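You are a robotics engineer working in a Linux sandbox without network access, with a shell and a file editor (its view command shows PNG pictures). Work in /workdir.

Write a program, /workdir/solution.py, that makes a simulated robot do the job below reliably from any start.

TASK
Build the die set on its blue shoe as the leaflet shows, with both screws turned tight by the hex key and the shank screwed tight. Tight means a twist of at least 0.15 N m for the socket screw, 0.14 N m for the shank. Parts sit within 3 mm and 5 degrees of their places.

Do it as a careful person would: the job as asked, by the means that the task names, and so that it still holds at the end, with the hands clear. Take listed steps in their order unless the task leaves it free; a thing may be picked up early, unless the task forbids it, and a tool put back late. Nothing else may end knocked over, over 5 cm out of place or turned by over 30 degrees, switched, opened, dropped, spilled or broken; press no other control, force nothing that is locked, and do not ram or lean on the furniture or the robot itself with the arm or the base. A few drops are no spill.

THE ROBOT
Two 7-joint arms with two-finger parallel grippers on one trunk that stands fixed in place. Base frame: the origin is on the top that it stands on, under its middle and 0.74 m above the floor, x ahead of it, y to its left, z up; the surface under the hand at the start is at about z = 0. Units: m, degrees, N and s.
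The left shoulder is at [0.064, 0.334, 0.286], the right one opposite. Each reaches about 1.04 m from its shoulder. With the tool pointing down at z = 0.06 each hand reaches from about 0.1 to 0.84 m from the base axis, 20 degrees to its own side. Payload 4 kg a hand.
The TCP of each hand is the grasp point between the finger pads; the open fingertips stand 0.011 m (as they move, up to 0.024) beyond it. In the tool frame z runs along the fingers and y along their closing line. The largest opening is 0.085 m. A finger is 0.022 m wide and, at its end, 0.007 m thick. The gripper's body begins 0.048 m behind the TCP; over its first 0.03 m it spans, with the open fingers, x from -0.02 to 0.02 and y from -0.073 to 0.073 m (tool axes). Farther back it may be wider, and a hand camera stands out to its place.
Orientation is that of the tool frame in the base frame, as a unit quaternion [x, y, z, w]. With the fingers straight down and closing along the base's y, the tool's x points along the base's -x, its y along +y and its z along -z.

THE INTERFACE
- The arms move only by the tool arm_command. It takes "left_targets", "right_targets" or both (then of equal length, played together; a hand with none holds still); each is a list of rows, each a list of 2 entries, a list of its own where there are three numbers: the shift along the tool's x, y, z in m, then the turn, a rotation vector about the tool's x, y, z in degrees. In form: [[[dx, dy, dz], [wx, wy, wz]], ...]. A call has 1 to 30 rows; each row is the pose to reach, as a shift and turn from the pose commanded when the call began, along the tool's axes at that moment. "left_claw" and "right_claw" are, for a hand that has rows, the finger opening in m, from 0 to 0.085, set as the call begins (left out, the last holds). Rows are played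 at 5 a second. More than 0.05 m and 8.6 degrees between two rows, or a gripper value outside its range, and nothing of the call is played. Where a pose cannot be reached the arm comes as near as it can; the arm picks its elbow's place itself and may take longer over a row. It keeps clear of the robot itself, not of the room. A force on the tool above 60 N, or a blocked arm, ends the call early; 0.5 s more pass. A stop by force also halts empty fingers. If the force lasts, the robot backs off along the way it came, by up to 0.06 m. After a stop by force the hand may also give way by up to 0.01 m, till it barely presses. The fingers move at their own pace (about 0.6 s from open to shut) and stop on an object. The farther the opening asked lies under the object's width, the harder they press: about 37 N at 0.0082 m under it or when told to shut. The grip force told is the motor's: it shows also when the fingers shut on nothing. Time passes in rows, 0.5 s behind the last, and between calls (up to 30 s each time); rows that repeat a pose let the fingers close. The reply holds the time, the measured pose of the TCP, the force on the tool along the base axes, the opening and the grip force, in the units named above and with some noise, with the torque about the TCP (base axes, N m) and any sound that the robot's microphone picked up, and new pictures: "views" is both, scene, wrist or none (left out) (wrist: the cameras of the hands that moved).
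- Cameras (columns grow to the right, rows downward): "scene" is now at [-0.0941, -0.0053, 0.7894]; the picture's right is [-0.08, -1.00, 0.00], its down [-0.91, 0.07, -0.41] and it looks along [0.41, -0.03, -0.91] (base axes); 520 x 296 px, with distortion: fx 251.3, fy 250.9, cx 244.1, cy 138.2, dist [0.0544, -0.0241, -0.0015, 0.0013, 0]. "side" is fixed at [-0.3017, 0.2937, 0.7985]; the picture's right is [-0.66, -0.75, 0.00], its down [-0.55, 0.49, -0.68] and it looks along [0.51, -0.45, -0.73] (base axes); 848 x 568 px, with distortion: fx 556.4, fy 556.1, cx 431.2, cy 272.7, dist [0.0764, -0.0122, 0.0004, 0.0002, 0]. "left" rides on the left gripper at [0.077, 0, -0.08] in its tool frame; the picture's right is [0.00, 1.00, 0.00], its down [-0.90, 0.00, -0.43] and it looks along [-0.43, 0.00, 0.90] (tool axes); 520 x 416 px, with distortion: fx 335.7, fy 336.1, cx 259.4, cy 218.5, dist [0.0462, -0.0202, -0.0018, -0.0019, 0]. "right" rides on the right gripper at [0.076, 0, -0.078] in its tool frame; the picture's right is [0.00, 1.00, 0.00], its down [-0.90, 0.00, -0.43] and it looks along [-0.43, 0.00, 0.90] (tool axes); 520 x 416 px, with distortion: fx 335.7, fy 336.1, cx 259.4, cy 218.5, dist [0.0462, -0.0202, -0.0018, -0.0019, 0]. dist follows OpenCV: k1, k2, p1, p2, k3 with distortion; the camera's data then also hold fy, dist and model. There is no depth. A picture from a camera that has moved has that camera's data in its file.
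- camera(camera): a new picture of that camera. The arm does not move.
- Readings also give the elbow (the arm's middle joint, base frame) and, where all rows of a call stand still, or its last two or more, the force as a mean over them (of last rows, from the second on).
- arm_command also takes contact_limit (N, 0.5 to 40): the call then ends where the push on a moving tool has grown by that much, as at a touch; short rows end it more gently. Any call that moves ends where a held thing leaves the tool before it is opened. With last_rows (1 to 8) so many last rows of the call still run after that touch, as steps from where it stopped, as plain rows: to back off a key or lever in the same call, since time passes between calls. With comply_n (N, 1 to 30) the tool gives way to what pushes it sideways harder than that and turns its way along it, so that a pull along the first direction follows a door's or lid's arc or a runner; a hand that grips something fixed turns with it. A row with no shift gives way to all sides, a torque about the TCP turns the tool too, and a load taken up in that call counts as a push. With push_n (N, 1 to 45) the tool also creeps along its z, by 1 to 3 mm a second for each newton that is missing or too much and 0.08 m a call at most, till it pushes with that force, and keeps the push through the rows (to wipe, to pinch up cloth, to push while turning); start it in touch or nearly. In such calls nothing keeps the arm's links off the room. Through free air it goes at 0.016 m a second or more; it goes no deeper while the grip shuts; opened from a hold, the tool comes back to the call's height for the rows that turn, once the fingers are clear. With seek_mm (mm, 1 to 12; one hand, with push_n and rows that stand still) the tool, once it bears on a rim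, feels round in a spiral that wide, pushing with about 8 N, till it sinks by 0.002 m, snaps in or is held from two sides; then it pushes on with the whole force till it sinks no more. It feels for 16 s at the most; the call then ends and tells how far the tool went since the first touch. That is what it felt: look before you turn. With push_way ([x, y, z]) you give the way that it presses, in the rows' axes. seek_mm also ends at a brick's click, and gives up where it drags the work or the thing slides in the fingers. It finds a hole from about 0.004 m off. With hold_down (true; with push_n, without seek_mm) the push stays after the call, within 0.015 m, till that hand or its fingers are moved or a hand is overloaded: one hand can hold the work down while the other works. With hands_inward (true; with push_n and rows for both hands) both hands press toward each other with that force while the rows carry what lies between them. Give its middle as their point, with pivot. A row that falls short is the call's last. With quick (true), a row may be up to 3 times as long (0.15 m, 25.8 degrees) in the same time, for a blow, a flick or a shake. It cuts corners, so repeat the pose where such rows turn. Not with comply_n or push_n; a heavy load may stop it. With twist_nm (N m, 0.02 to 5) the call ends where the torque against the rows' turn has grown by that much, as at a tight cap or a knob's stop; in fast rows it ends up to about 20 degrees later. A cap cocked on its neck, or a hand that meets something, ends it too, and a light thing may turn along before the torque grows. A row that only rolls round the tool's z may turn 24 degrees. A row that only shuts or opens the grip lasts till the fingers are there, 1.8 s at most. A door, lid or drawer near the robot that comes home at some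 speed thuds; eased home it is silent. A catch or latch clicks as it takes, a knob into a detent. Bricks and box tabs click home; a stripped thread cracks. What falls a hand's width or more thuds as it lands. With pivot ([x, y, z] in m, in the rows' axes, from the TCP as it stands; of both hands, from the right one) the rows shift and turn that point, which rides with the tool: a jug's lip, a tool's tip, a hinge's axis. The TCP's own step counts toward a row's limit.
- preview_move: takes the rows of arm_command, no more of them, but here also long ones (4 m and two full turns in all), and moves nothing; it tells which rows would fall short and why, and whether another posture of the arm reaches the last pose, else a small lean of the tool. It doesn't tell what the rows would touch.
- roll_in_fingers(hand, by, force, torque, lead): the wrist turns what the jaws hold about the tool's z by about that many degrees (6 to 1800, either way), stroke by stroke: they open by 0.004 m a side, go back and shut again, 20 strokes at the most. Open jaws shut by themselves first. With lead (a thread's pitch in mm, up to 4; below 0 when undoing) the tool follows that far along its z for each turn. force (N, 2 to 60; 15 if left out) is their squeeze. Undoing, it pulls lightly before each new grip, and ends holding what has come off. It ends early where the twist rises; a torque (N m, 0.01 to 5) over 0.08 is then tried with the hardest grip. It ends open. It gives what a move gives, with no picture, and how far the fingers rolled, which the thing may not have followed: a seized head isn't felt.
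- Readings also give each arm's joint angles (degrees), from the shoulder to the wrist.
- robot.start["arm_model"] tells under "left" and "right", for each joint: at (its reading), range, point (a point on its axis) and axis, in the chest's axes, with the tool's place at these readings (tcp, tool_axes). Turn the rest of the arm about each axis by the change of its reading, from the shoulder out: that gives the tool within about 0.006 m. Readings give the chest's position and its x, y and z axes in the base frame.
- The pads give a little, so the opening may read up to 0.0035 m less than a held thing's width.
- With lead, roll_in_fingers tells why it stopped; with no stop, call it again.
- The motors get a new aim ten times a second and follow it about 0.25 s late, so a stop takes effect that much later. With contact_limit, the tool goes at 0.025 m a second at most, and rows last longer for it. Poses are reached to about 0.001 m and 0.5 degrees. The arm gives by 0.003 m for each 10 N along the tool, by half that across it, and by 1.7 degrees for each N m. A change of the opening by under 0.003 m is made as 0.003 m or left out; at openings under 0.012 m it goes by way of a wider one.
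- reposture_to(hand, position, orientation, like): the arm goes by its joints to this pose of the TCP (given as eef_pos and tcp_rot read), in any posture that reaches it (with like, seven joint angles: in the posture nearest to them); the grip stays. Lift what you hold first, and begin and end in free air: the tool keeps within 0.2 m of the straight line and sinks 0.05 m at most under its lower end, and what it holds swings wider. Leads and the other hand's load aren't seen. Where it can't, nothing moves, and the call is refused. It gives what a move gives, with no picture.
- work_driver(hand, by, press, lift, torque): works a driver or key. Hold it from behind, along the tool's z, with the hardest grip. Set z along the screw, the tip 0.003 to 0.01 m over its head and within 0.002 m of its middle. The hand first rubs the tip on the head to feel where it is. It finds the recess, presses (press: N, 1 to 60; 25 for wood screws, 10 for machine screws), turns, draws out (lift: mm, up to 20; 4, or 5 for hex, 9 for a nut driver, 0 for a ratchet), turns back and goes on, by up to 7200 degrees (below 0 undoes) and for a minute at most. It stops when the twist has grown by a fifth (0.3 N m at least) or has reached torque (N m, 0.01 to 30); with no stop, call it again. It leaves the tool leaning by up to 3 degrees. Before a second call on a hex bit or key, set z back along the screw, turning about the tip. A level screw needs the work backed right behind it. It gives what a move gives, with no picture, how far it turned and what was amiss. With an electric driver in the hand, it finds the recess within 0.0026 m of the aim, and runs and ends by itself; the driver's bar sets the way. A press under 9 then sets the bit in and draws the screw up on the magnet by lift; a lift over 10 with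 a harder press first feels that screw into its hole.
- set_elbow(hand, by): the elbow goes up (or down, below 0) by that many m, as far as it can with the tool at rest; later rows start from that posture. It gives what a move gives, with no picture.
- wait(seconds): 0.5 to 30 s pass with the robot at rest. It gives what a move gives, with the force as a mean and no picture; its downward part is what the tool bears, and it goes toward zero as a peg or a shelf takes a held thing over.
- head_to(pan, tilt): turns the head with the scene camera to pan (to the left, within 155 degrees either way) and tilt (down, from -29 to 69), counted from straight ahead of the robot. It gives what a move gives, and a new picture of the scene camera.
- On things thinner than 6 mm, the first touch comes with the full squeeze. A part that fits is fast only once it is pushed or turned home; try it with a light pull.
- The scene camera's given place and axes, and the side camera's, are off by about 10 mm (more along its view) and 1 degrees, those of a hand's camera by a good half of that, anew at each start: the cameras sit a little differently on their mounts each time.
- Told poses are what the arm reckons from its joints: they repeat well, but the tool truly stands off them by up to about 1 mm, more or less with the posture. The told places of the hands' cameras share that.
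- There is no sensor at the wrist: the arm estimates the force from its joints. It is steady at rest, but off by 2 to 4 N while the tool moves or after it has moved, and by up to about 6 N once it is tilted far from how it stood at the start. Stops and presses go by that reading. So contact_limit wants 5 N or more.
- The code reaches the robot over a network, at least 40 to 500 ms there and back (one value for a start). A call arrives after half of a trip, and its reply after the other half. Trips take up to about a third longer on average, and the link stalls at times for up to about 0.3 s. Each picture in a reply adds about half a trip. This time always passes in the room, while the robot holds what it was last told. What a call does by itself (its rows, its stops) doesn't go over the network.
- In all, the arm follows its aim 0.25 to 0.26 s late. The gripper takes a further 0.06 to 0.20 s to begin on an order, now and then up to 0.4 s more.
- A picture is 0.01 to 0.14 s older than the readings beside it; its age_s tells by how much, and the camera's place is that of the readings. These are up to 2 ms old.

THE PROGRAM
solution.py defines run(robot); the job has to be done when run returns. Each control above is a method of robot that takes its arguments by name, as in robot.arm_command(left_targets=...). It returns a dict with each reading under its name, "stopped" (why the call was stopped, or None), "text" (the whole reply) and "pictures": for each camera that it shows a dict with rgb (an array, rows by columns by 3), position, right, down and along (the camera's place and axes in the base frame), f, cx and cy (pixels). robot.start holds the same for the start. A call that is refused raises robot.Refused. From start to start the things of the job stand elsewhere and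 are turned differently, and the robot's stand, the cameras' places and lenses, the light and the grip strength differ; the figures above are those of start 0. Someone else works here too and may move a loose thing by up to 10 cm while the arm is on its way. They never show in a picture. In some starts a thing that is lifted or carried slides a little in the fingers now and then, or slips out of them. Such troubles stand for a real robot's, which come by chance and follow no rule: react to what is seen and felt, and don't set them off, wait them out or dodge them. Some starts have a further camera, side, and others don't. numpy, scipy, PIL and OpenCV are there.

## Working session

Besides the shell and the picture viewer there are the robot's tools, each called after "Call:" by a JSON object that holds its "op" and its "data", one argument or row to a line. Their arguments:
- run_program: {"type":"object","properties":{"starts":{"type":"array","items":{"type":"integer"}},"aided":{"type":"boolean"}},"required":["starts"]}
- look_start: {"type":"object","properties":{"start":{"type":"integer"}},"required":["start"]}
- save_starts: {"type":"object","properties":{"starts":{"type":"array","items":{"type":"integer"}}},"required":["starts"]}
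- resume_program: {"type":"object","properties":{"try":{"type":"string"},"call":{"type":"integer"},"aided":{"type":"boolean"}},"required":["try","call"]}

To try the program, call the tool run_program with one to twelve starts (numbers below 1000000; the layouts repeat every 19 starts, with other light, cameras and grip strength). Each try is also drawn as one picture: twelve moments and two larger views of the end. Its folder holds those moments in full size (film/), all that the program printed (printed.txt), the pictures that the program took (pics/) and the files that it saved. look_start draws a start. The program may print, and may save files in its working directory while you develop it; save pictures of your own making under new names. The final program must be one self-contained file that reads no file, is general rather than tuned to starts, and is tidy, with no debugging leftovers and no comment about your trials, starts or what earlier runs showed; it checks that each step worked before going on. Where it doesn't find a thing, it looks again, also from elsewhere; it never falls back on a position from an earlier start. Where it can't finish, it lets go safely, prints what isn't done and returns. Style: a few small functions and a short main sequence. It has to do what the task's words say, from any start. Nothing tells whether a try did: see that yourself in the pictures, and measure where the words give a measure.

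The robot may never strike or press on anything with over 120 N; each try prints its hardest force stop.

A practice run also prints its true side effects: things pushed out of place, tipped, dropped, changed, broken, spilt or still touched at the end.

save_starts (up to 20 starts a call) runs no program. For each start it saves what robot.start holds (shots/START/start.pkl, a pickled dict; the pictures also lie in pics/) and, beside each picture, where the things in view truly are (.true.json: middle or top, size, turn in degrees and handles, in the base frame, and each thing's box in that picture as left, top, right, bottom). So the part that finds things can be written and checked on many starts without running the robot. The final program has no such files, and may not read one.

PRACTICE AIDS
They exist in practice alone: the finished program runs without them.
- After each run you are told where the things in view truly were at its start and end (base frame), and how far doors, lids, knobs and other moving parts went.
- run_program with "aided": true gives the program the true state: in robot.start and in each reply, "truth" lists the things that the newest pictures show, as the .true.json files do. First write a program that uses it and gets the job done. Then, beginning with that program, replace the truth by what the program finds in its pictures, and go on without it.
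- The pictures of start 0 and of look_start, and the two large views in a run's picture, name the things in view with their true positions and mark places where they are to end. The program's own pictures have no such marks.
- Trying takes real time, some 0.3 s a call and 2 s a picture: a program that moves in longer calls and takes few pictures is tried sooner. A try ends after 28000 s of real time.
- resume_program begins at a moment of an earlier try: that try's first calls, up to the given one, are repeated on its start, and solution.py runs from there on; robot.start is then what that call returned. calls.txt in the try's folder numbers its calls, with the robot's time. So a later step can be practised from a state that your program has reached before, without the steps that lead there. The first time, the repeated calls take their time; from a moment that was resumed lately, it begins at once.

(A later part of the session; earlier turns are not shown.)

```bash
cd /workdir && ls && ls dev && wc -l dev/*.py && cat dev/a_world.py
```

```text
dev
fix6.pkl
mont.py
pics
runs
shots
solution.py
start0
t1.py
t10.py
t11.py
t12.py
t13.py
t2.py
t3.py
t4.py
t5.py
t6.py
t7.py
t8.py
t9.py
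tools_truth.py
v
a_world.py
b_arm.py
base0.py
base1.py
c_eyes.py
cam.py
d_bench.py
e1.py
e2.py
e3.py
e4.py
e5.py
e6.py
fake.py
lab.py
  172 dev/a_world.py
  169 dev/b_arm.py
   37 dev/base0.py
   67 dev/base1.py
  246 dev/c_eyes.py
   62 dev/cam.py
  442 dev/d_bench.py
   27 dev/e1.py
   35 dev/e2.py
   46 dev/e3.py
   87 dev/e4.py
   38 dev/e5.py
   57 dev/e6.py
   26 dev/fake.py
   44 dev/lab.py
 1555 total
"""Builds the die set on its shoe: die block, bush, stripper plate, screws, pillars, springs, top plate, punch, shank."""
from collections import Counter, namedtuple
from functools import cache
from itertools import combinations, islice, product

import cv2
import numpy as np
from scipy.ndimage import maximum_filter, maximum_filter1d, uniform_filter1d
from scipy.optimize import least_squares
from scipy.spatial.transform import Rotation

MM = 0.001
UP = np.array([0.0, 0.0, 1.0])
inv, norm = np.linalg.inv, np.linalg.norm


class Trouble(Exception):
    """A step did not go as it should."""


# ---------------------------------------------------------------- poses (4 x 4 matrices; m and degrees)

def shift(x=0.0, y=0.0, z=0.0):
    pose = np.eye(4)
    pose[:3, 3] = x, y, z
    return pose


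def turn(x=0.0, y=0.0, z=0.0):
    pose = np.eye(4)
    pose[:3, :3] = cv2.Rodrigues(np.radians([x, y, z]))[0]
    return pose


def apply(pose, points):
    return np.asarray(points) @ pose[:3, :3].T + pose[:3, 3]


def rotvec(pose):
    return Rotation.from_matrix(pose[:3, :3]).as_rotvec(degrees=True)


def heading(way):
    return np.degrees(np.arctan2(way[1], way[0]))


def wrap(angle):
    return (angle + 180) % 360 - 180


def swing(start, end):
    """The shortest turn that takes one direction into another."""
    axis = np.cross(start, end)
    if norm(axis) < 1e-9:
        return turn(x=0 if np.dot(start, end) > 0 else 180)
    return turn(*axis / norm(axis) * np.degrees(np.arctan2(norm(axis), np.dot(start, end))))


def downward(place, yaw, pitch=0.0):
    """A tool pose with the fingers down and the camera toward yaw."""
    return shift(*place) @ turn(z=yaw) @ turn(x=180) @ turn(y=pitch)


def line(start, goal, step=0.04):
    """Poses along the straight line to the goal."""
    way, angle = goal[:3, 3] - start[:3, 3], rotvec(inv(start) @ goal)
    count = min(int(max(norm(way) / step, norm(angle) / 8)) + 1, 30)
    return [shift(*way * k / count) @ start @ turn(*angle * k / count) for k in range(1, count + 1)]


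# ---------------------------------------------------------------- the shapes of things (given in mm)

Solid = namedtuple("Solid", "frame half corner")


def slab(length, width, foot, top, corner=0.0, at=(0, 0), lean=np.eye(4)):
    """A prism with rounded corners."""
    frame = shift(at[0] * MM, at[1] * MM, (foot + top) / 2 * MM) @ lean
    return Solid(frame, np.array([length, width, top - foot]) / 2 * MM, corner * MM)


def rod(diameter, foot, top, **where):
    return slab(diameter, diameter, foot, top, diameter / 2, **where)


def link(start, end, radius):
    """A rod between two points (m)."""
    frame = shift(*(start + end) / 2) @ swing(UP, end - start)
    return Solid(frame, np.array([radius, radius, norm(end - start) / 2]), radius)


def placed(pose, solids):
    return [solid._replace(frame=pose @ solid.frame) for solid in solids]


def distance(points, solids):
    """From each point to the nearest solid; below zero inside."""
    nearest = np.full(points.shape[:-1], 1.0)
    for frame, half, corner in solids:
        q = np.abs((points - frame[:3, 3]) @ frame[:3, :3]) - half + [corner, corner, 0]
        side = np.hypot(*np.moveaxis(np.maximum(q[..., :2], 0), -1, 0)) + np.minimum(q[..., :2].max(-1), 0) - corner
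        gap = np.hypot(np.maximum(side, 0), np.maximum(q[..., 2], 0)) + np.minimum(np.maximum(side, q[..., 2]), 0)
        nearest = np.minimum(nearest, gap)
    return nearest


def skin(solid, spacing):
    """Points that cover a solid's surface."""
    axes = [np.linspace(-h, h, 2 * int(np.ceil(h / spacing)) + 1) for h in solid.half]
    points = np.stack(np.meshgrid(*axes), -1).reshape(-1, 3)
    points = points[(np.abs(points) > solid.half - 1e-9).any(1)]
    core = np.clip(points[:, :2], solid.corner - solid.half[:2], solid.half[:2] - solid.corner)
    out = points[:, :2] - core
    points[:, :2] = core + out * np.minimum(1, solid.corner / np.maximum(norm(out, axis=1, keepdims=True), 1e-9))
    return apply(solid.frame, points)


Kind = namedtuple("Kind", "solids bevel rings colour rests symmetry", defaults=((0, 90), 0))
DOWELS, TAPPED, BORES = [(-21, 14), (21, -14)], [(21, 14), (-21, -14)], {"thin pillar": -56, "thick pillar": 56}
CORNER_HOLES = DOWELS + TAPPED

# solids: the most striking one first; rings: x, y, z and diameter of the rims of holes; rests: the tilts in which
# the thing can lie; symmetry: the turn about its axis that leaves it alike (0 for round things)
KINDS = {
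    "shoe": Kind([slab(156, 84, 0, 20, 8)] + [rod(7, 20, 42, at=at) for at in DOWELS], 0.2,
                 [(-56, 0, 20, 19), (56, 0, 20, 23), (0, 0, 19, 12)] + [(*at, 19, 8.5) for at in TAPPED],
                 "blue", (0,), 360),
    "hex key": Kind([rod(15.5, 66, 150, lean=turn(y=90)), rod(6.5, 0, 100)], 3.8, [], "red", (0,), 180),
    "spring": Kind([rod(30.4, 0, 50)], 0, [(0, 0, 50, 21)], "red"),
    "stripper plate": Kind([slab(60, 48, 0, 12, 4)], 0.2, [(0, 0, 11, 11.5)] + [(*at, 11, 8.5) for at in CORNER_HOLES],
                           "brass", (0,), 180),
    "top plate": Kind([slab(146, 40, 0, 12, 10), rod(25, 12, 19, at=(-56, 0)), rod(29, 12, 19, at=(56, 0)),
                       rod(26.5, 12, 20.5)], 0.2, [(-56, 0, 19, 16.5), (56, 0, 19, 20.5), (0, 0, 19.5, 10.5)],
                      "blue", (0,), 360),
    "die block": Kind([slab(60, 48, 0, 16, 4)], 0.2, [(0, 0, 15, 20.5)] + [(*at, 15, 8.3) for at in CORNER_HOLES],
                      "grey", (0,), 180),
    "thick pillar": Kind([rod(20, 0, 100)], 1.5, [], "grey"),
    "thin pillar": Kind([rod(16, 0, 100)], 1.6, [], "grey"),
    "shank": Kind([rod(35, 0, 24), rod(20, 24, 52)], 1.2, [], "grey", (0, 106, 91)),
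    "screw": Kind([rod(13, 38, 46), rod(8, 0, 38)], 0.5, [], "dark", (86,)),
    "punch": Kind([rod(16, 50, 56), rod(10, 0, 50)], 0.3, [], "grey", (0, 86)),
    "bush": Kind([rod(20, 0, 16)], 0.8, [(0, 0, 16, 10.5)], "grey"),
    "leaflet": Kind([slab(420, 2, -16, 281, lean=turn(x=-26.8))], 0, [], "grey", (0,), 360),
}


class Thing:
    def __init__(self, kind, pose):
        self.kind, self.pose, self.shape = kind, pose, KINDS[kind]
        self.height = max(solid.frame[2, 3] + np.abs(solid.frame[2, :3]) @ solid.half for solid in self.shape.solids)

    @property
    def solids(self):
        return placed(self.pose, self.shape.solids)

    @property
    def middle(self):
        return apply(self.pose, UP * self.height / 2)

    @property
    def upright(self):
        return self.pose[2, 2] > 0.9


def resting(kind, place, yaw, tilt=0.0, level=0.0):
    """A thing with its middle over place, tilted from upright toward yaw and bearing on the given level."""
    thing = Thing(kind, turn(z=yaw) @ turn(y=tilt))
    lowest = min(skin(solid, 0.01)[:, 2].min() for solid in thing.solids)
    thing.pose = shift(*(np.asarray(place[:2]) - thing.middle[:2]), level - lowest) @ thing.pose
    return thing
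```

```bash
cd /workdir && cat dev/b_arm.py
```

```text
# ---------------------------------------------------------------- the arms

OPEN = 0.085
STILL = [[0, 0, 0], [0, 0, 0]]
HAND_BODY = [slab(40, 140, -78, -46, 8), rod(80, -140, -70), slab(22, 42, -125, -58, at=(-47, 0)),
             slab(62, 100, -175, -65, 8, at=(72, 0)), rod(90, -310, -140)]
BODY_POINTS = np.concatenate([skin(solid, 0.022) for solid in HAND_BODY[:4]] + [skin(HAND_BODY[4], 0.045)])


def fingertip(opening):
    """How far the fingertips stand beyond the TCP."""
    return np.interp(opening, [0, 0.016, 0.035, 0.048, 0.06, 0.07, OPEN],
                     [0.024, 0.0244, 0.0232, 0.0214, 0.019, 0.0164, 0.011])


def finger_solids(opening):
    tip, gap = fingertip(opening) / MM, opening / 2 / MM
    return [slab(width, thick, tip - back, tip - front, at=(0, side * (gap + thick / 2))) for side in (-1, 1)
            for width, thick, front, back in ((22, 8, 0, 20), (22, 16, 20, 32), (38, 28, 32, 56))]


def outline(opening, load=()):
    """Points on the fingers and on what they carry, in the tool's frame."""
    return np.concatenate([skin(solid, 0.011) for solid in finger_solids(opening) + list(load)])


class Arm:
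    def __init__(self, robot, name):
        self.robot, self.name = robot, name
        self.side = 1 if name == "left" else -1
        model = robot.start["arm_model"][name]
        points = np.array(model["point"]) + robot.start["chest position"]
        self.shoulder = np.array([*points[0, :2], points[1, 2]])
        self.upper, self.fore = norm(points[3] - points[1]), norm(points[5] - points[3])
        self.hand = norm(np.array(model["tcp"]) - model["point"][5])
        self.base = link(self.shoulder * [1, 1, 0], self.shoulder + UP * 0.06, 0.058)
        self.wound = model["at"][6] * model["axis"][6][2]
        self.mount = self.load = self.grip = None
        self.read(robot.start)
        self.home = self.pose

    def read(self, reply):
        self.pose = shift(*reply[f"{self.name}_eef_pos"])
        self.pose[:3, :3] = Rotation.from_quat(reply[f"{self.name}_tcp_rot"]).as_matrix()
        self.opening = reply[f"{self.name}_grip_width"]
        self.force = np.array(reply[f"{self.name}_force"])
        self.elbow = np.array(reply[f"{self.name}_elbow"])
        if self.load:
            self.load.pose = self.pose @ self.grip
        return reply

    def wrist(self, pose):
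        return pose[:3, 3] - self.hand * pose[:3, 2]

    def posture(self, pose):
        """The lean, bend, roll, nod and spin of the joints for a tool pose with the elbow up, and the elbow's place."""
        way = self.wrist(pose) - self.shoulder
        bend = np.arccos(np.clip((way @ way - self.upper ** 2 - self.fore ** 2) / (2 * self.upper * self.fore), -1, 1))
        lean = np.arctan2(norm(way[:2]), way[2])
        lean -= np.arctan2(self.fore * np.sin(bend), self.upper + self.fore * np.cos(bend))
        upper_arm = turn(z=heading(way)) @ turn(y=np.degrees(lean))
        rest = (upper_arm @ turn(y=np.degrees(bend)))[:3, :3].T @ pose[:3, :3]
        angles = (np.degrees(lean), np.degrees(bend), heading(rest[:, 2]),
                  np.degrees(np.arccos(np.clip(rest[2, 2], -1, 1))), heading([rest[2, 0], -rest[2, 1]]))
        return angles, self.shoulder + upper_arm[:3, 2] * self.upper

    def slack(self, pose):
        """How many degrees the posture for a pose keeps from the nearest limit or stretched joint."""
        lean, bend, roll, nod, spin = self.posture(pose)[0]
        return min(lean + 2, bend - 15, 143 - bend, 120 - abs(roll), nod - 10, 113 - nod, 168 - abs(spin))

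    def solids(self, pose, elbow):
        return ([self.base, link(self.shoulder, elbow, 0.058), link(elbow, self.wrist(pose), 0.055)]
                + placed(pose, HAND_BODY + finger_solids(self.opening)))

    def clearance(self, poses, points, solids):
        """The least room between the solids and this arm at any of the poses; points are those of outline()."""
        poses = np.array(poses)
        places, axes = poses[:, None, :3, 3], poses[:, :3, :3].transpose(0, 2, 1)
        spine = places + np.outer([0.04, -0.04, -0.12, -0.2, -0.28], UP) @ axes
        joints = np.array([[self.wrist(pose), self.posture(pose)[1], self.shoulder] for pose in poses])
        limbs = np.linspace(joints[:, :2], joints[:, 1:], 8)
        tips, body = places + points @ axes, places + BODY_POINTS @ axes
        room = min(body[..., 2].min() - 0.004, distance(limbs, solids).min() - 0.06)
        for solid in solids + [self.base]:
            near = distance(spine, [solid]).min(1) < 0.15
            if near.any():
                room = min(room, distance(tips[near], [solid]).min(), distance(body[near], [solid]).min() - 0.004)
        return room

    def polar(self, pose):
        """A tool pose as the wrist's bearing and reach from the shoulder, the height, the tilt and the spin."""
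        way = self.wrist(pose) - self.shoulder
        own = turn(z=-heading(way)) @ pose
        tilt = swing(-UP, own[:3, 2])
        return np.array([heading(way), norm(way[:2]), pose[2, 3], *rotvec(tilt)[:2], heading((tilt.T @ own)[:, 0])])

    def unpolar(self, bearing, reach, height, tilt_x=0.0, tilt_y=0.0, spin=0.0):
        pose = turn(z=bearing) @ turn(tilt_x, tilt_y) @ downward((0, 0, 0), spin)
        place = self.shoulder + apply(turn(z=bearing), [reach, 0, 0]) + self.hand * pose[:3, 2]
        return shift(place[0], place[1], height) @ pose

    def arc(self, start, end):
        """Poses that lead round the shoulder from one pose to another, a row apart."""
        first, last = self.polar(start), self.polar(end)
        probe = [self.unpolar(*state) for state in np.linspace(first, last, 7)]
        steps = [inv(a) @ b for a, b in zip(probe, probe[1:])]
        count = int(6 * max(max(norm(step[:3, 3]) / 0.046, norm(rotvec(step)) / 8) for step in steps)) + 1
        return [self.unpolar(*state) for state in np.linspace(first, last, count + 1)[1:]]

    def route(self, start, goal, points, solids):
        """The lowest clear way up from the start, across and down to the goal; None if there is none."""
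        for floor in (0.04, 0.07, 0.1, 0.135, 0.17, 0.22, 0.29):
            first, last = [shift(z=max(floor - apply(pose, points)[:, 2].min(), 0)) @ pose for pose in (start, goal)]
            across = [first] + self.arc(first, last)
            if min(map(self.slack, across[1:])) < 0:
                continue
            halves = [line(a, b, 0.03)[0] for a, b in zip(across, across[1:])]
            margin = np.clip(self.clearance([start, goal], points, solids) - 0.002, 0.008, 0.016)
            if self.clearance(across[1:] + halves, points, solids) < margin:
                continue
            if self.clearance(line(start, first, 0.015) + line(last, goal, 0.015), points, solids) > 0.001:
                return line(start, first) + across[1:] + line(last, goal)
        return None

    def rows(self, poses):
        rows, last = [], np.zeros(3)
        for pose in poses:
            step = inv(self.pose) @ pose
            angle = rotvec(step)
            last = min(angle, angle * (1 - 360 / max(norm(angle), 1e-9)), key=lambda a: norm(a - last))
            rows.append([step[:3, 3].tolist(), last.tolist()])
        return rows

    def can_follow(self, *legs):
        rows = self.rows([pose for leg in legs for pose in leg[::-int(np.ceil(len(leg) / (30 // len(legs))))][::-1]])
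        return "fall short" not in self.robot.preview_move(**{f"{self.name}_targets": rows})["text"]

    def command(self, rows, opening=None, **options):
        if opening is not None:
            options[f"{self.name}_claw"] = float(np.clip(opening, 0, OPEN))
        return self.read(self.robot.arm_command(**{f"{self.name}_targets": rows}, **options))

    def follow(self, poses, opening=None):
        for first in range(0, len(poses), 30):
            chunk = poses[first:first + 30]
            stopped = self.command(self.rows(chunk), opening)["stopped"]
            miss = inv(self.pose) @ chunk[-1]
            if stopped or norm(miss[:3, 3]) > 0.004 or norm(rotvec(miss)) > 2:
                raise Trouble(f"the {self.name} arm did not get there ({stopped or 'out of reach'})")

    def move(self, goal, opening=None, step=0.04):
        self.follow(line(self.pose, goal, step), opening)

    def feel(self, goal, force, step=0.005):
        """Goes straight to the goal, or till it meets that force; tells whether it did."""
        return bool(self.command(self.rows(line(self.pose, goal, step)), contact_limit=force)["stopped"])

    def fingers(self, opening):
        self.command([STILL], opening)

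    def push(self, force, rows=10, **options):
        """Presses straight down with that force."""
        self.command([STILL] * rows, push_n=force, push_way=(-self.pose[2, :3]).tolist(), **options)

    def raise_elbow(self):
        """Brings the elbow back up to where the plans expect it."""
        if self.posture(self.pose)[1][2] > self.elbow[2] + 0.012:
            self.read(self.robot.set_elbow(hand=self.name, by=0.2))
```

```bash
cd /workdir && cat dev/c_eyes.py
```

```text
# ---------------------------------------------------------------- pictures

def colour_maps(rgb):
    """How much each pixel is of each colour (0 to 1), judged against the wood of the bench."""
    r, g, b = cv2.split(np.log(cv2.GaussianBlur(np.float32(rgb), (0, 0), 0.7) + 12))
    tones = np.dstack([r - g, b - g, (r + g + b) / 3])
    wood = tones[(abs(tones[..., 0] - 0.22) < 0.17) & (abs(tones[..., 1] + 0.35) < 0.25) & (tones[..., 2] > 4.3)]
    warm, cool, light = cv2.split(tones - np.median(np.float32([*wood[::23], (0.17, -0.29, 4.9)]), axis=0))
    red = np.clip((warm + 0.5 * cool - 0.09) / 0.1, 0, 1)
    blue = np.clip((-warm - 0.22) / 0.1, 0, 1)
    dark = np.clip((-light - 0.8) / 0.6, 0, 1) * np.clip((cool + 0.12) / 0.12, 0, 1) * (1 - red)
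    grey = np.maximum(np.clip((cool - 0.25 * np.clip(light, -0.25, 0.35) - 0.07) / 0.08, 0, 1) * (1 - red), dark)
    brass = np.clip((-warm - np.maximum(0.62 * cool, 0.28 * cool) - 0.04) / 0.04, 0, 1) * (1 - blue)
    return {"grey": grey, "dark": dark, "blue": (blue + grey) / 2, "red": red, "brass": brass}


class View:
    """A picture freed of its distortion, the place of its camera, and the solids that stood in the way."""

    def __init__(self, picture, blockers, mount=None):
        self.lens = np.array([[picture["f"], 0, picture["cx"]], [0, picture.get("fy", picture["f"]), picture["cy"]], UP])
        self.size, self.blockers = picture["rgb"].shape[1::-1], blockers
        distortion = np.array(picture.get("dist", np.zeros(5)), float)
        maps = cv2.initUndistortRectifyMap(self.lens, distortion, None, self.lens, self.size, cv2.CV_32FC1)
        self.rgb = cv2.remap(picture["rgb"], *maps, cv2.INTER_CUBIC, borderMode=cv2.BORDER_REPLICATE)
        self.frame = cv2.remap(np.ones(self.rgb.shape[:2], np.float32), *maps, cv2.INTER_NEAREST)
        self.colours = colour_maps(self.rgb)
        self.told = shift(*picture["position"])
        self.told[:3, :3] = Rotation.from_matrix(np.c_[picture["right"], picture["down"], picture["along"]]).as_matrix()
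        self.correct(np.zeros(6) if mount is None else mount)

    def correct(self, mount):
        self.pose = self.told @ shift(*mount[:3]) @ turn(*mount[3:])
        self.place, self.projection = self.pose[:3, 3], self.lens @ inv(self.pose)[:3]

    def pixels(self, points):
        own = apply(self.projection, points)
        return own[..., :2] / np.maximum(own[..., 2:], 0.01)

    def ground(self, pixels):
        ways = np.c_[pixels, np.ones(len(pixels))] @ (self.pose[:3, :3] @ inv(self.lens)).T
        return self.place - ways * self.place[2] / np.minimum(ways[:, 2:], -0.05)

    def sees(self, points, solids):
        """Which of the points are in the picture and hidden by none of the solids."""
        sight = np.linspace(points.mean(0), self.place, 30)
        solids = [s for s in solids + self.blockers if distance(sight, [s]).min() < np.ptp(points, axis=0).max() + 0.02]
        length = norm(sight[-1] - sight[0])
        steps = np.geomspace(0.0025, length - 0.03, 36)
        probes = points[:, None] + (self.place - points[:, None]) * steps[:, None] / length
        clear = (distance(probes, solids) > 0.03 * steps - 0.0005).all(1)
        return clear & (sample(self.frame, self.pixels(points)[None])[0] > 0.99)

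    def uncovered(self, solids):
        """1 where the picture shows neither the robot nor any of the solids."""
        mask = self.frame.copy()
        for solid in solids + self.blockers:
            points = skin(solid._replace(half=solid.half + 0.002), max(solid.half) / 2)
            points = points[(points - self.place) @ self.pose[:3, 2] > 0.02]
            if len(points):
                cv2.fillConvexPoly(mask, cv2.convexHull(np.int32(np.clip(self.pixels(points), -9999, 9999))), 0)
        return mask

    def from_above(self, image, area, level):
        """The image as a map of an area at that level."""
        plane = (shift(z=level) @ area.corner)[:, [0, 1, 3]] * [CELL, CELL, 1]
        return cv2.warpPerspective(image, self.projection @ plane, area.cells,
                                   flags=cv2.INTER_LINEAR | cv2.WARP_INVERSE_MAP)


def sample(image, pixels):
    return cv2.remap(image, np.float32(pixels), None, cv2.INTER_LINEAR)


def calibrate(views):
    """How a hand's camera truly sits on its mount: its views must then agree on the grain of the bench top."""
    sift = cv2.SIFT_create(1500, contrastThreshold=0.008, enable_precise_upscale=True)
    found = [sift.detectAndCompute(cv2.cvtColor(view.rgb, cv2.COLOR_RGB2GRAY), None) for view in views]
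    spots = [np.array([spot.pt for spot in keys]) for keys, _ in found]
    pairs = []
    for i, j in combinations(range(len(views)), 2):
        matches = cv2.BFMatcher().knnMatch(found[i][1], found[j][1], k=2)
        one, two = np.reshape([(a.queryIdx, a.trainIdx) for a, b in matches if a.distance < 0.8 * b.distance],
                              (-1, 2)).astype(int).T
        near = norm(views[i].ground(spots[i][one]) - views[j].ground(spots[j][two]), axis=1) < 0.03
        pairs.append((views[i], spots[i][one[near]], views[j], spots[j][two[near]]))

    def gaps(mount):
        for view in views:
            view.correct(mount)
        return np.concatenate([(a.ground(one) - b.ground(two))[:, :2].ravel() for a, one, b, two in pairs])

    mount = np.zeros(6)
    for scale in (0.004, 0.001, 0.0004):
        mount = least_squares(gaps, mount, loss="cauchy", f_scale=scale, x_scale=[1, 1, 1, 200, 200, 200]).x
    gaps(mount)
    return mount


# ---------------------------------------------------------------- finding things

CELL, SPAN = 0.002, 160
Area = namedtuple("Area", "corner cells")
IN_RACK = {"thin pillar": 0.006, "thick pillar": 0.006, "hex key": 0.005}
ON_BENCH, IN_HAND = np.array([1, 1, 0, 0, 0, 1]), np.array([1, 0, 1, 0, 1, 0])


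@cache
def rims(kind):
    """Points on a kind's rims, each with a second one a little farther along."""
    shape = KINDS[kind]
    loops = [(frame @ shift(z=end * half[2]), half[:2] - shape.bevel * MM, corner - shape.bevel * MM)
             for frame, half, corner in shape.solids for end in (-1, 1)]
    loops += [(shift(x * MM, y * MM, z * MM), np.full(2, d / 2 * MM), d / 2 * MM) for x, y, z, d in shape.rings]
    pairs = []
    for frame, half, corner in loops:
        angles = np.radians(np.arange(1, 362, 2))
        ways = np.c_[np.cos(angles), np.sin(angles)]
        loop = np.sign(ways) * (half - corner) + ways * corner
        along = np.r_[0, np.cumsum(norm(np.diff(loop, axis=0), axis=1))]
        stops = np.linspace(0, along[-1], int(np.clip(along[-1] / 0.003, 16, 80)), endpoint=False)[:, None] + [0, 1e-4]
        pairs.append(apply(frame, np.stack([*(np.interp(stops, along, column) for column in loop.T), 0 * stops], -1)))
    return np.concatenate(pairs)


def contours(thing, eye):
    """A thing's rims, and the lines along which its sides turn away from the eye."""
    pairs = [apply(thing.pose, rims(thing.kind))]
    for frame, half, corner in thing.solids:
        across = np.cross(UP, apply(inv(frame), eye))
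        stops = np.linspace(-half[2], half[2], int(np.clip(half[2] / 0.0015, 3, 40)))[1:-1, None] + [0, 1e-4]
        for way in (across, -across):
            edge = np.sign(way) * (half - corner) + way / max(norm(way), 1e-9) * corner
            pairs.append(apply(frame, edge + stops[..., None] * UP))
    return np.concatenate(pairs)


def edge_profiles(view, things, solids, motions):
    """How strong an edge the picture shows across each visible contour point, at quarter-pixel steps,
    and by how many such steps each of the motions moves that point."""
    pairs = np.concatenate([contours(thing, view.place) for thing in things])
    pairs = pairs[view.sees(pairs[:, 0], solids + [solid for thing in things for solid in thing.solids])]
    if not len(pairs):
        return np.zeros((0, 2 * SPAN + 1)), np.zeros((0, len(motions)))
    spots, ahead = view.pixels(pairs[:, 0]), view.pixels(pairs[:, 1])
    normals = (ahead - spots)[:, ::-1] * [1, -1] / norm(ahead - spots, axis=1, keepdims=True)
    strip = sample(np.float32(view.rgb), spots[:, None] + normals[:, None] * np.arange(-SPAN - 4, SPAN + 5)[:, None] / 4)
    step = norm((strip[:, 8:] - strip[:, :-8]) @ [[1 / 3, 2, 0], [1 / 3, -2, -2], [1 / 3, 0, 2]], axis=-1)
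    step /= uniform_filter1d(strip.mean(-1), 49)[:, 4:-4] + 25
    rates = [((view.pixels(apply(motion, pairs[:, 0])) - spots) * normals).sum(1) * 4 for motion in motions]
    return step / (step + 0.4), np.transpose(rates)


def fit(things, views, solids, frame, freedom, reach, angle):
    """Moves the things together, by up to reach and angle about the frame's free axes, onto the edges in the views.
    Tells how plainly the views show their edges there."""
    limits = np.diag(freedom * np.repeat([reach, angle], 3))[freedom > 0]
    trials = np.array(list(product(np.linspace(-1, 1, 11), repeat=len(limits))))

    def motion(step):
        return frame @ shift(*step[:3]) @ turn(*step[3:]) @ inv(frame)

    for _ in range(3):
        parts = [edge_profiles(view, things, solids, [motion(limit / 10) for limit in limits]) for view in views]
        strength, rates = (np.concatenate(part) for part in zip(*parts))
        if len(strength) < 12:
            return 0.0
        blurred = maximum_filter1d(strength, 1 + 2 * int(np.abs(rates).sum(1).mean() / 2))
        stops = np.clip(np.rint(10 * trials @ rates.T).astype(int) + SPAN, 0, 2 * SPAN)
        scores = blurred[np.arange(len(strength)), stops].mean(1) - 0.01 * (trials ** 2).sum(1)
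        step = motion(trials[scores.argmax()] @ limits)
        for thing in things:
            thing.pose = step @ thing.pose
        limits = limits / 3.5
    return strength[:, SPAN - 2:SPAN + 3].max(1).mean() - np.median(strength[:, SPAN - 40:SPAN + 41], axis=1).mean()


def template(thing):
    """Weights for a map from above: above zero on the thing, below zero round it."""
    cells = np.arange(-int(0.1 / CELL), int(0.1 / CELL) + 1) * CELL
    grid = np.stack(np.meshgrid(cells, cells, np.linspace(0, thing.middle[2] * 2, 12)), -1)
    gap = distance(grid, thing.solids).min(-1)
    on, round_it = gap < 0.0005, (gap > 0.002) & (gap < 0.008)
    for x, y, _, diameter in thing.shape.rings if thing.upright else ():
        on &= norm(grid[:, :, 0, :2] - [x * MM, y * MM], axis=-1) > diameter / 2 * MM
    rim = int(np.abs(cells)[round_it.any(0) | round_it.any(1)].max() * 1.2 / CELL) + 1
    middle = slice(max(len(cells) // 2 - rim, 0), len(cells) // 2 + rim + 1)
    return np.float32(on / on.sum() - round_it / round_it.sum())[middle, middle]


def candidates(kind, tilt, views, masks, area):
    """The few poses in which the colours of the views speak most for such a thing, with their scores."""
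    level = 0 if tilt else IN_RACK.get(kind, 0)
    model = resting(kind, (0, 0), 0, tilt, level)
    face = model.solids[0]
    height = face.frame[2, 3] + (face.half[2] if face.frame[2, 2] > 0.9 else 0)
    maps = sum(view.from_above(np.dstack([view.colours[model.shape.colour] * mask, mask]), area, height)
               for view, mask in zip(views, masks))
    field, weights = (maps[..., 0] + 0.03) / (maps[..., 1] + 0.1), template(model)
    yaws = np.arange(0, 360 if tilt else model.shape.symmetry or 1, 10)
    turns = [cv2.getRotationMatrix2D((len(weights) // 2,) * 2, -float(yaw), 1) for yaw in yaws]
    scores = np.array([cv2.filter2D(field, -1, cv2.warpAffine(weights, each, weights.shape)) for each in turns])
    best = scores.max(0)
    peaks = np.argwhere((best == maximum_filter(best, 11)) & (best > 0.25))
    for row, column in sorted(peaks, key=lambda peak: -best[tuple(peak)])[:4]:
        place = apply(area.corner, [column * CELL, row * CELL, 0])
        yaw = heading(area.corner[:, 0]) + yaws[scores[:, row, column].argmax()]
        for flip in (0, 180) if len(yaws) == 36 else (0,):
            yield best[row, column], resting(kind, place, yaw + flip, tilt, level)


def best_views(thing, views, solids):
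    probes = apply(thing.pose, rims(thing.kind)[::5, 0])
    shown = [view.sees(probes, solids).mean() / norm(view.place - thing.middle) ** 2 for view in views]
    return [views[i] for i in np.argsort(shown)[::-1][:4] if shown[i] > 0]


def refine(things, views, solids, reach=0.004, angle=6.0):
    """Fits things that rest on the bench as one to the best few views of them."""
    lead, views = things[0], best_views(things[0], views, solids)
    freedom = ON_BENCH * [1, 1, 1, 1, 1, bool(lead.shape.symmetry) or not lead.upright]
    return fit(things, views, solids, shift(*lead.middle), freedom, reach, angle) if views else 0.0


def find(kind, views, solids, area):
    """A thing of that kind in the area, apart from the solids; None if the views show none."""
    masks = [view.uncovered(solids) for view in views]
    found = [(score * refine([thing], views, solids), thing) for tilt in KINDS[kind].rests
             for score, thing in candidates(kind, tilt, views, masks, area)]
    score, thing = max(found, key=lambda pair: pair[0], default=(0, None))
    return thing if score > 0.055 else None


def tint(things, views, solids):
    """How much the top of the first thing has its colour in the views."""
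    top = skin(things[0].solids[0], 0.004)
    top = top[top[:, 2] > top[:, 2].max() - 0.003]
    solids = solids + [solid for thing in things[1:] for solid in thing.solids]
    tones = [sample(view.colours[things[0].shape.colour], view.pixels(top)[None])[0, view.sees(top, solids)]
             for view in best_views(things[0], views, solids)]
    return np.concatenate(tones + [[0.0]]).mean()


def shows(views, things, solids):
    """Whether the views show the things about where they are thought to be; fits them to the views."""
    return refine(things, views, solids) > 0.1 and tint(things, views, solids) > 0.35
```

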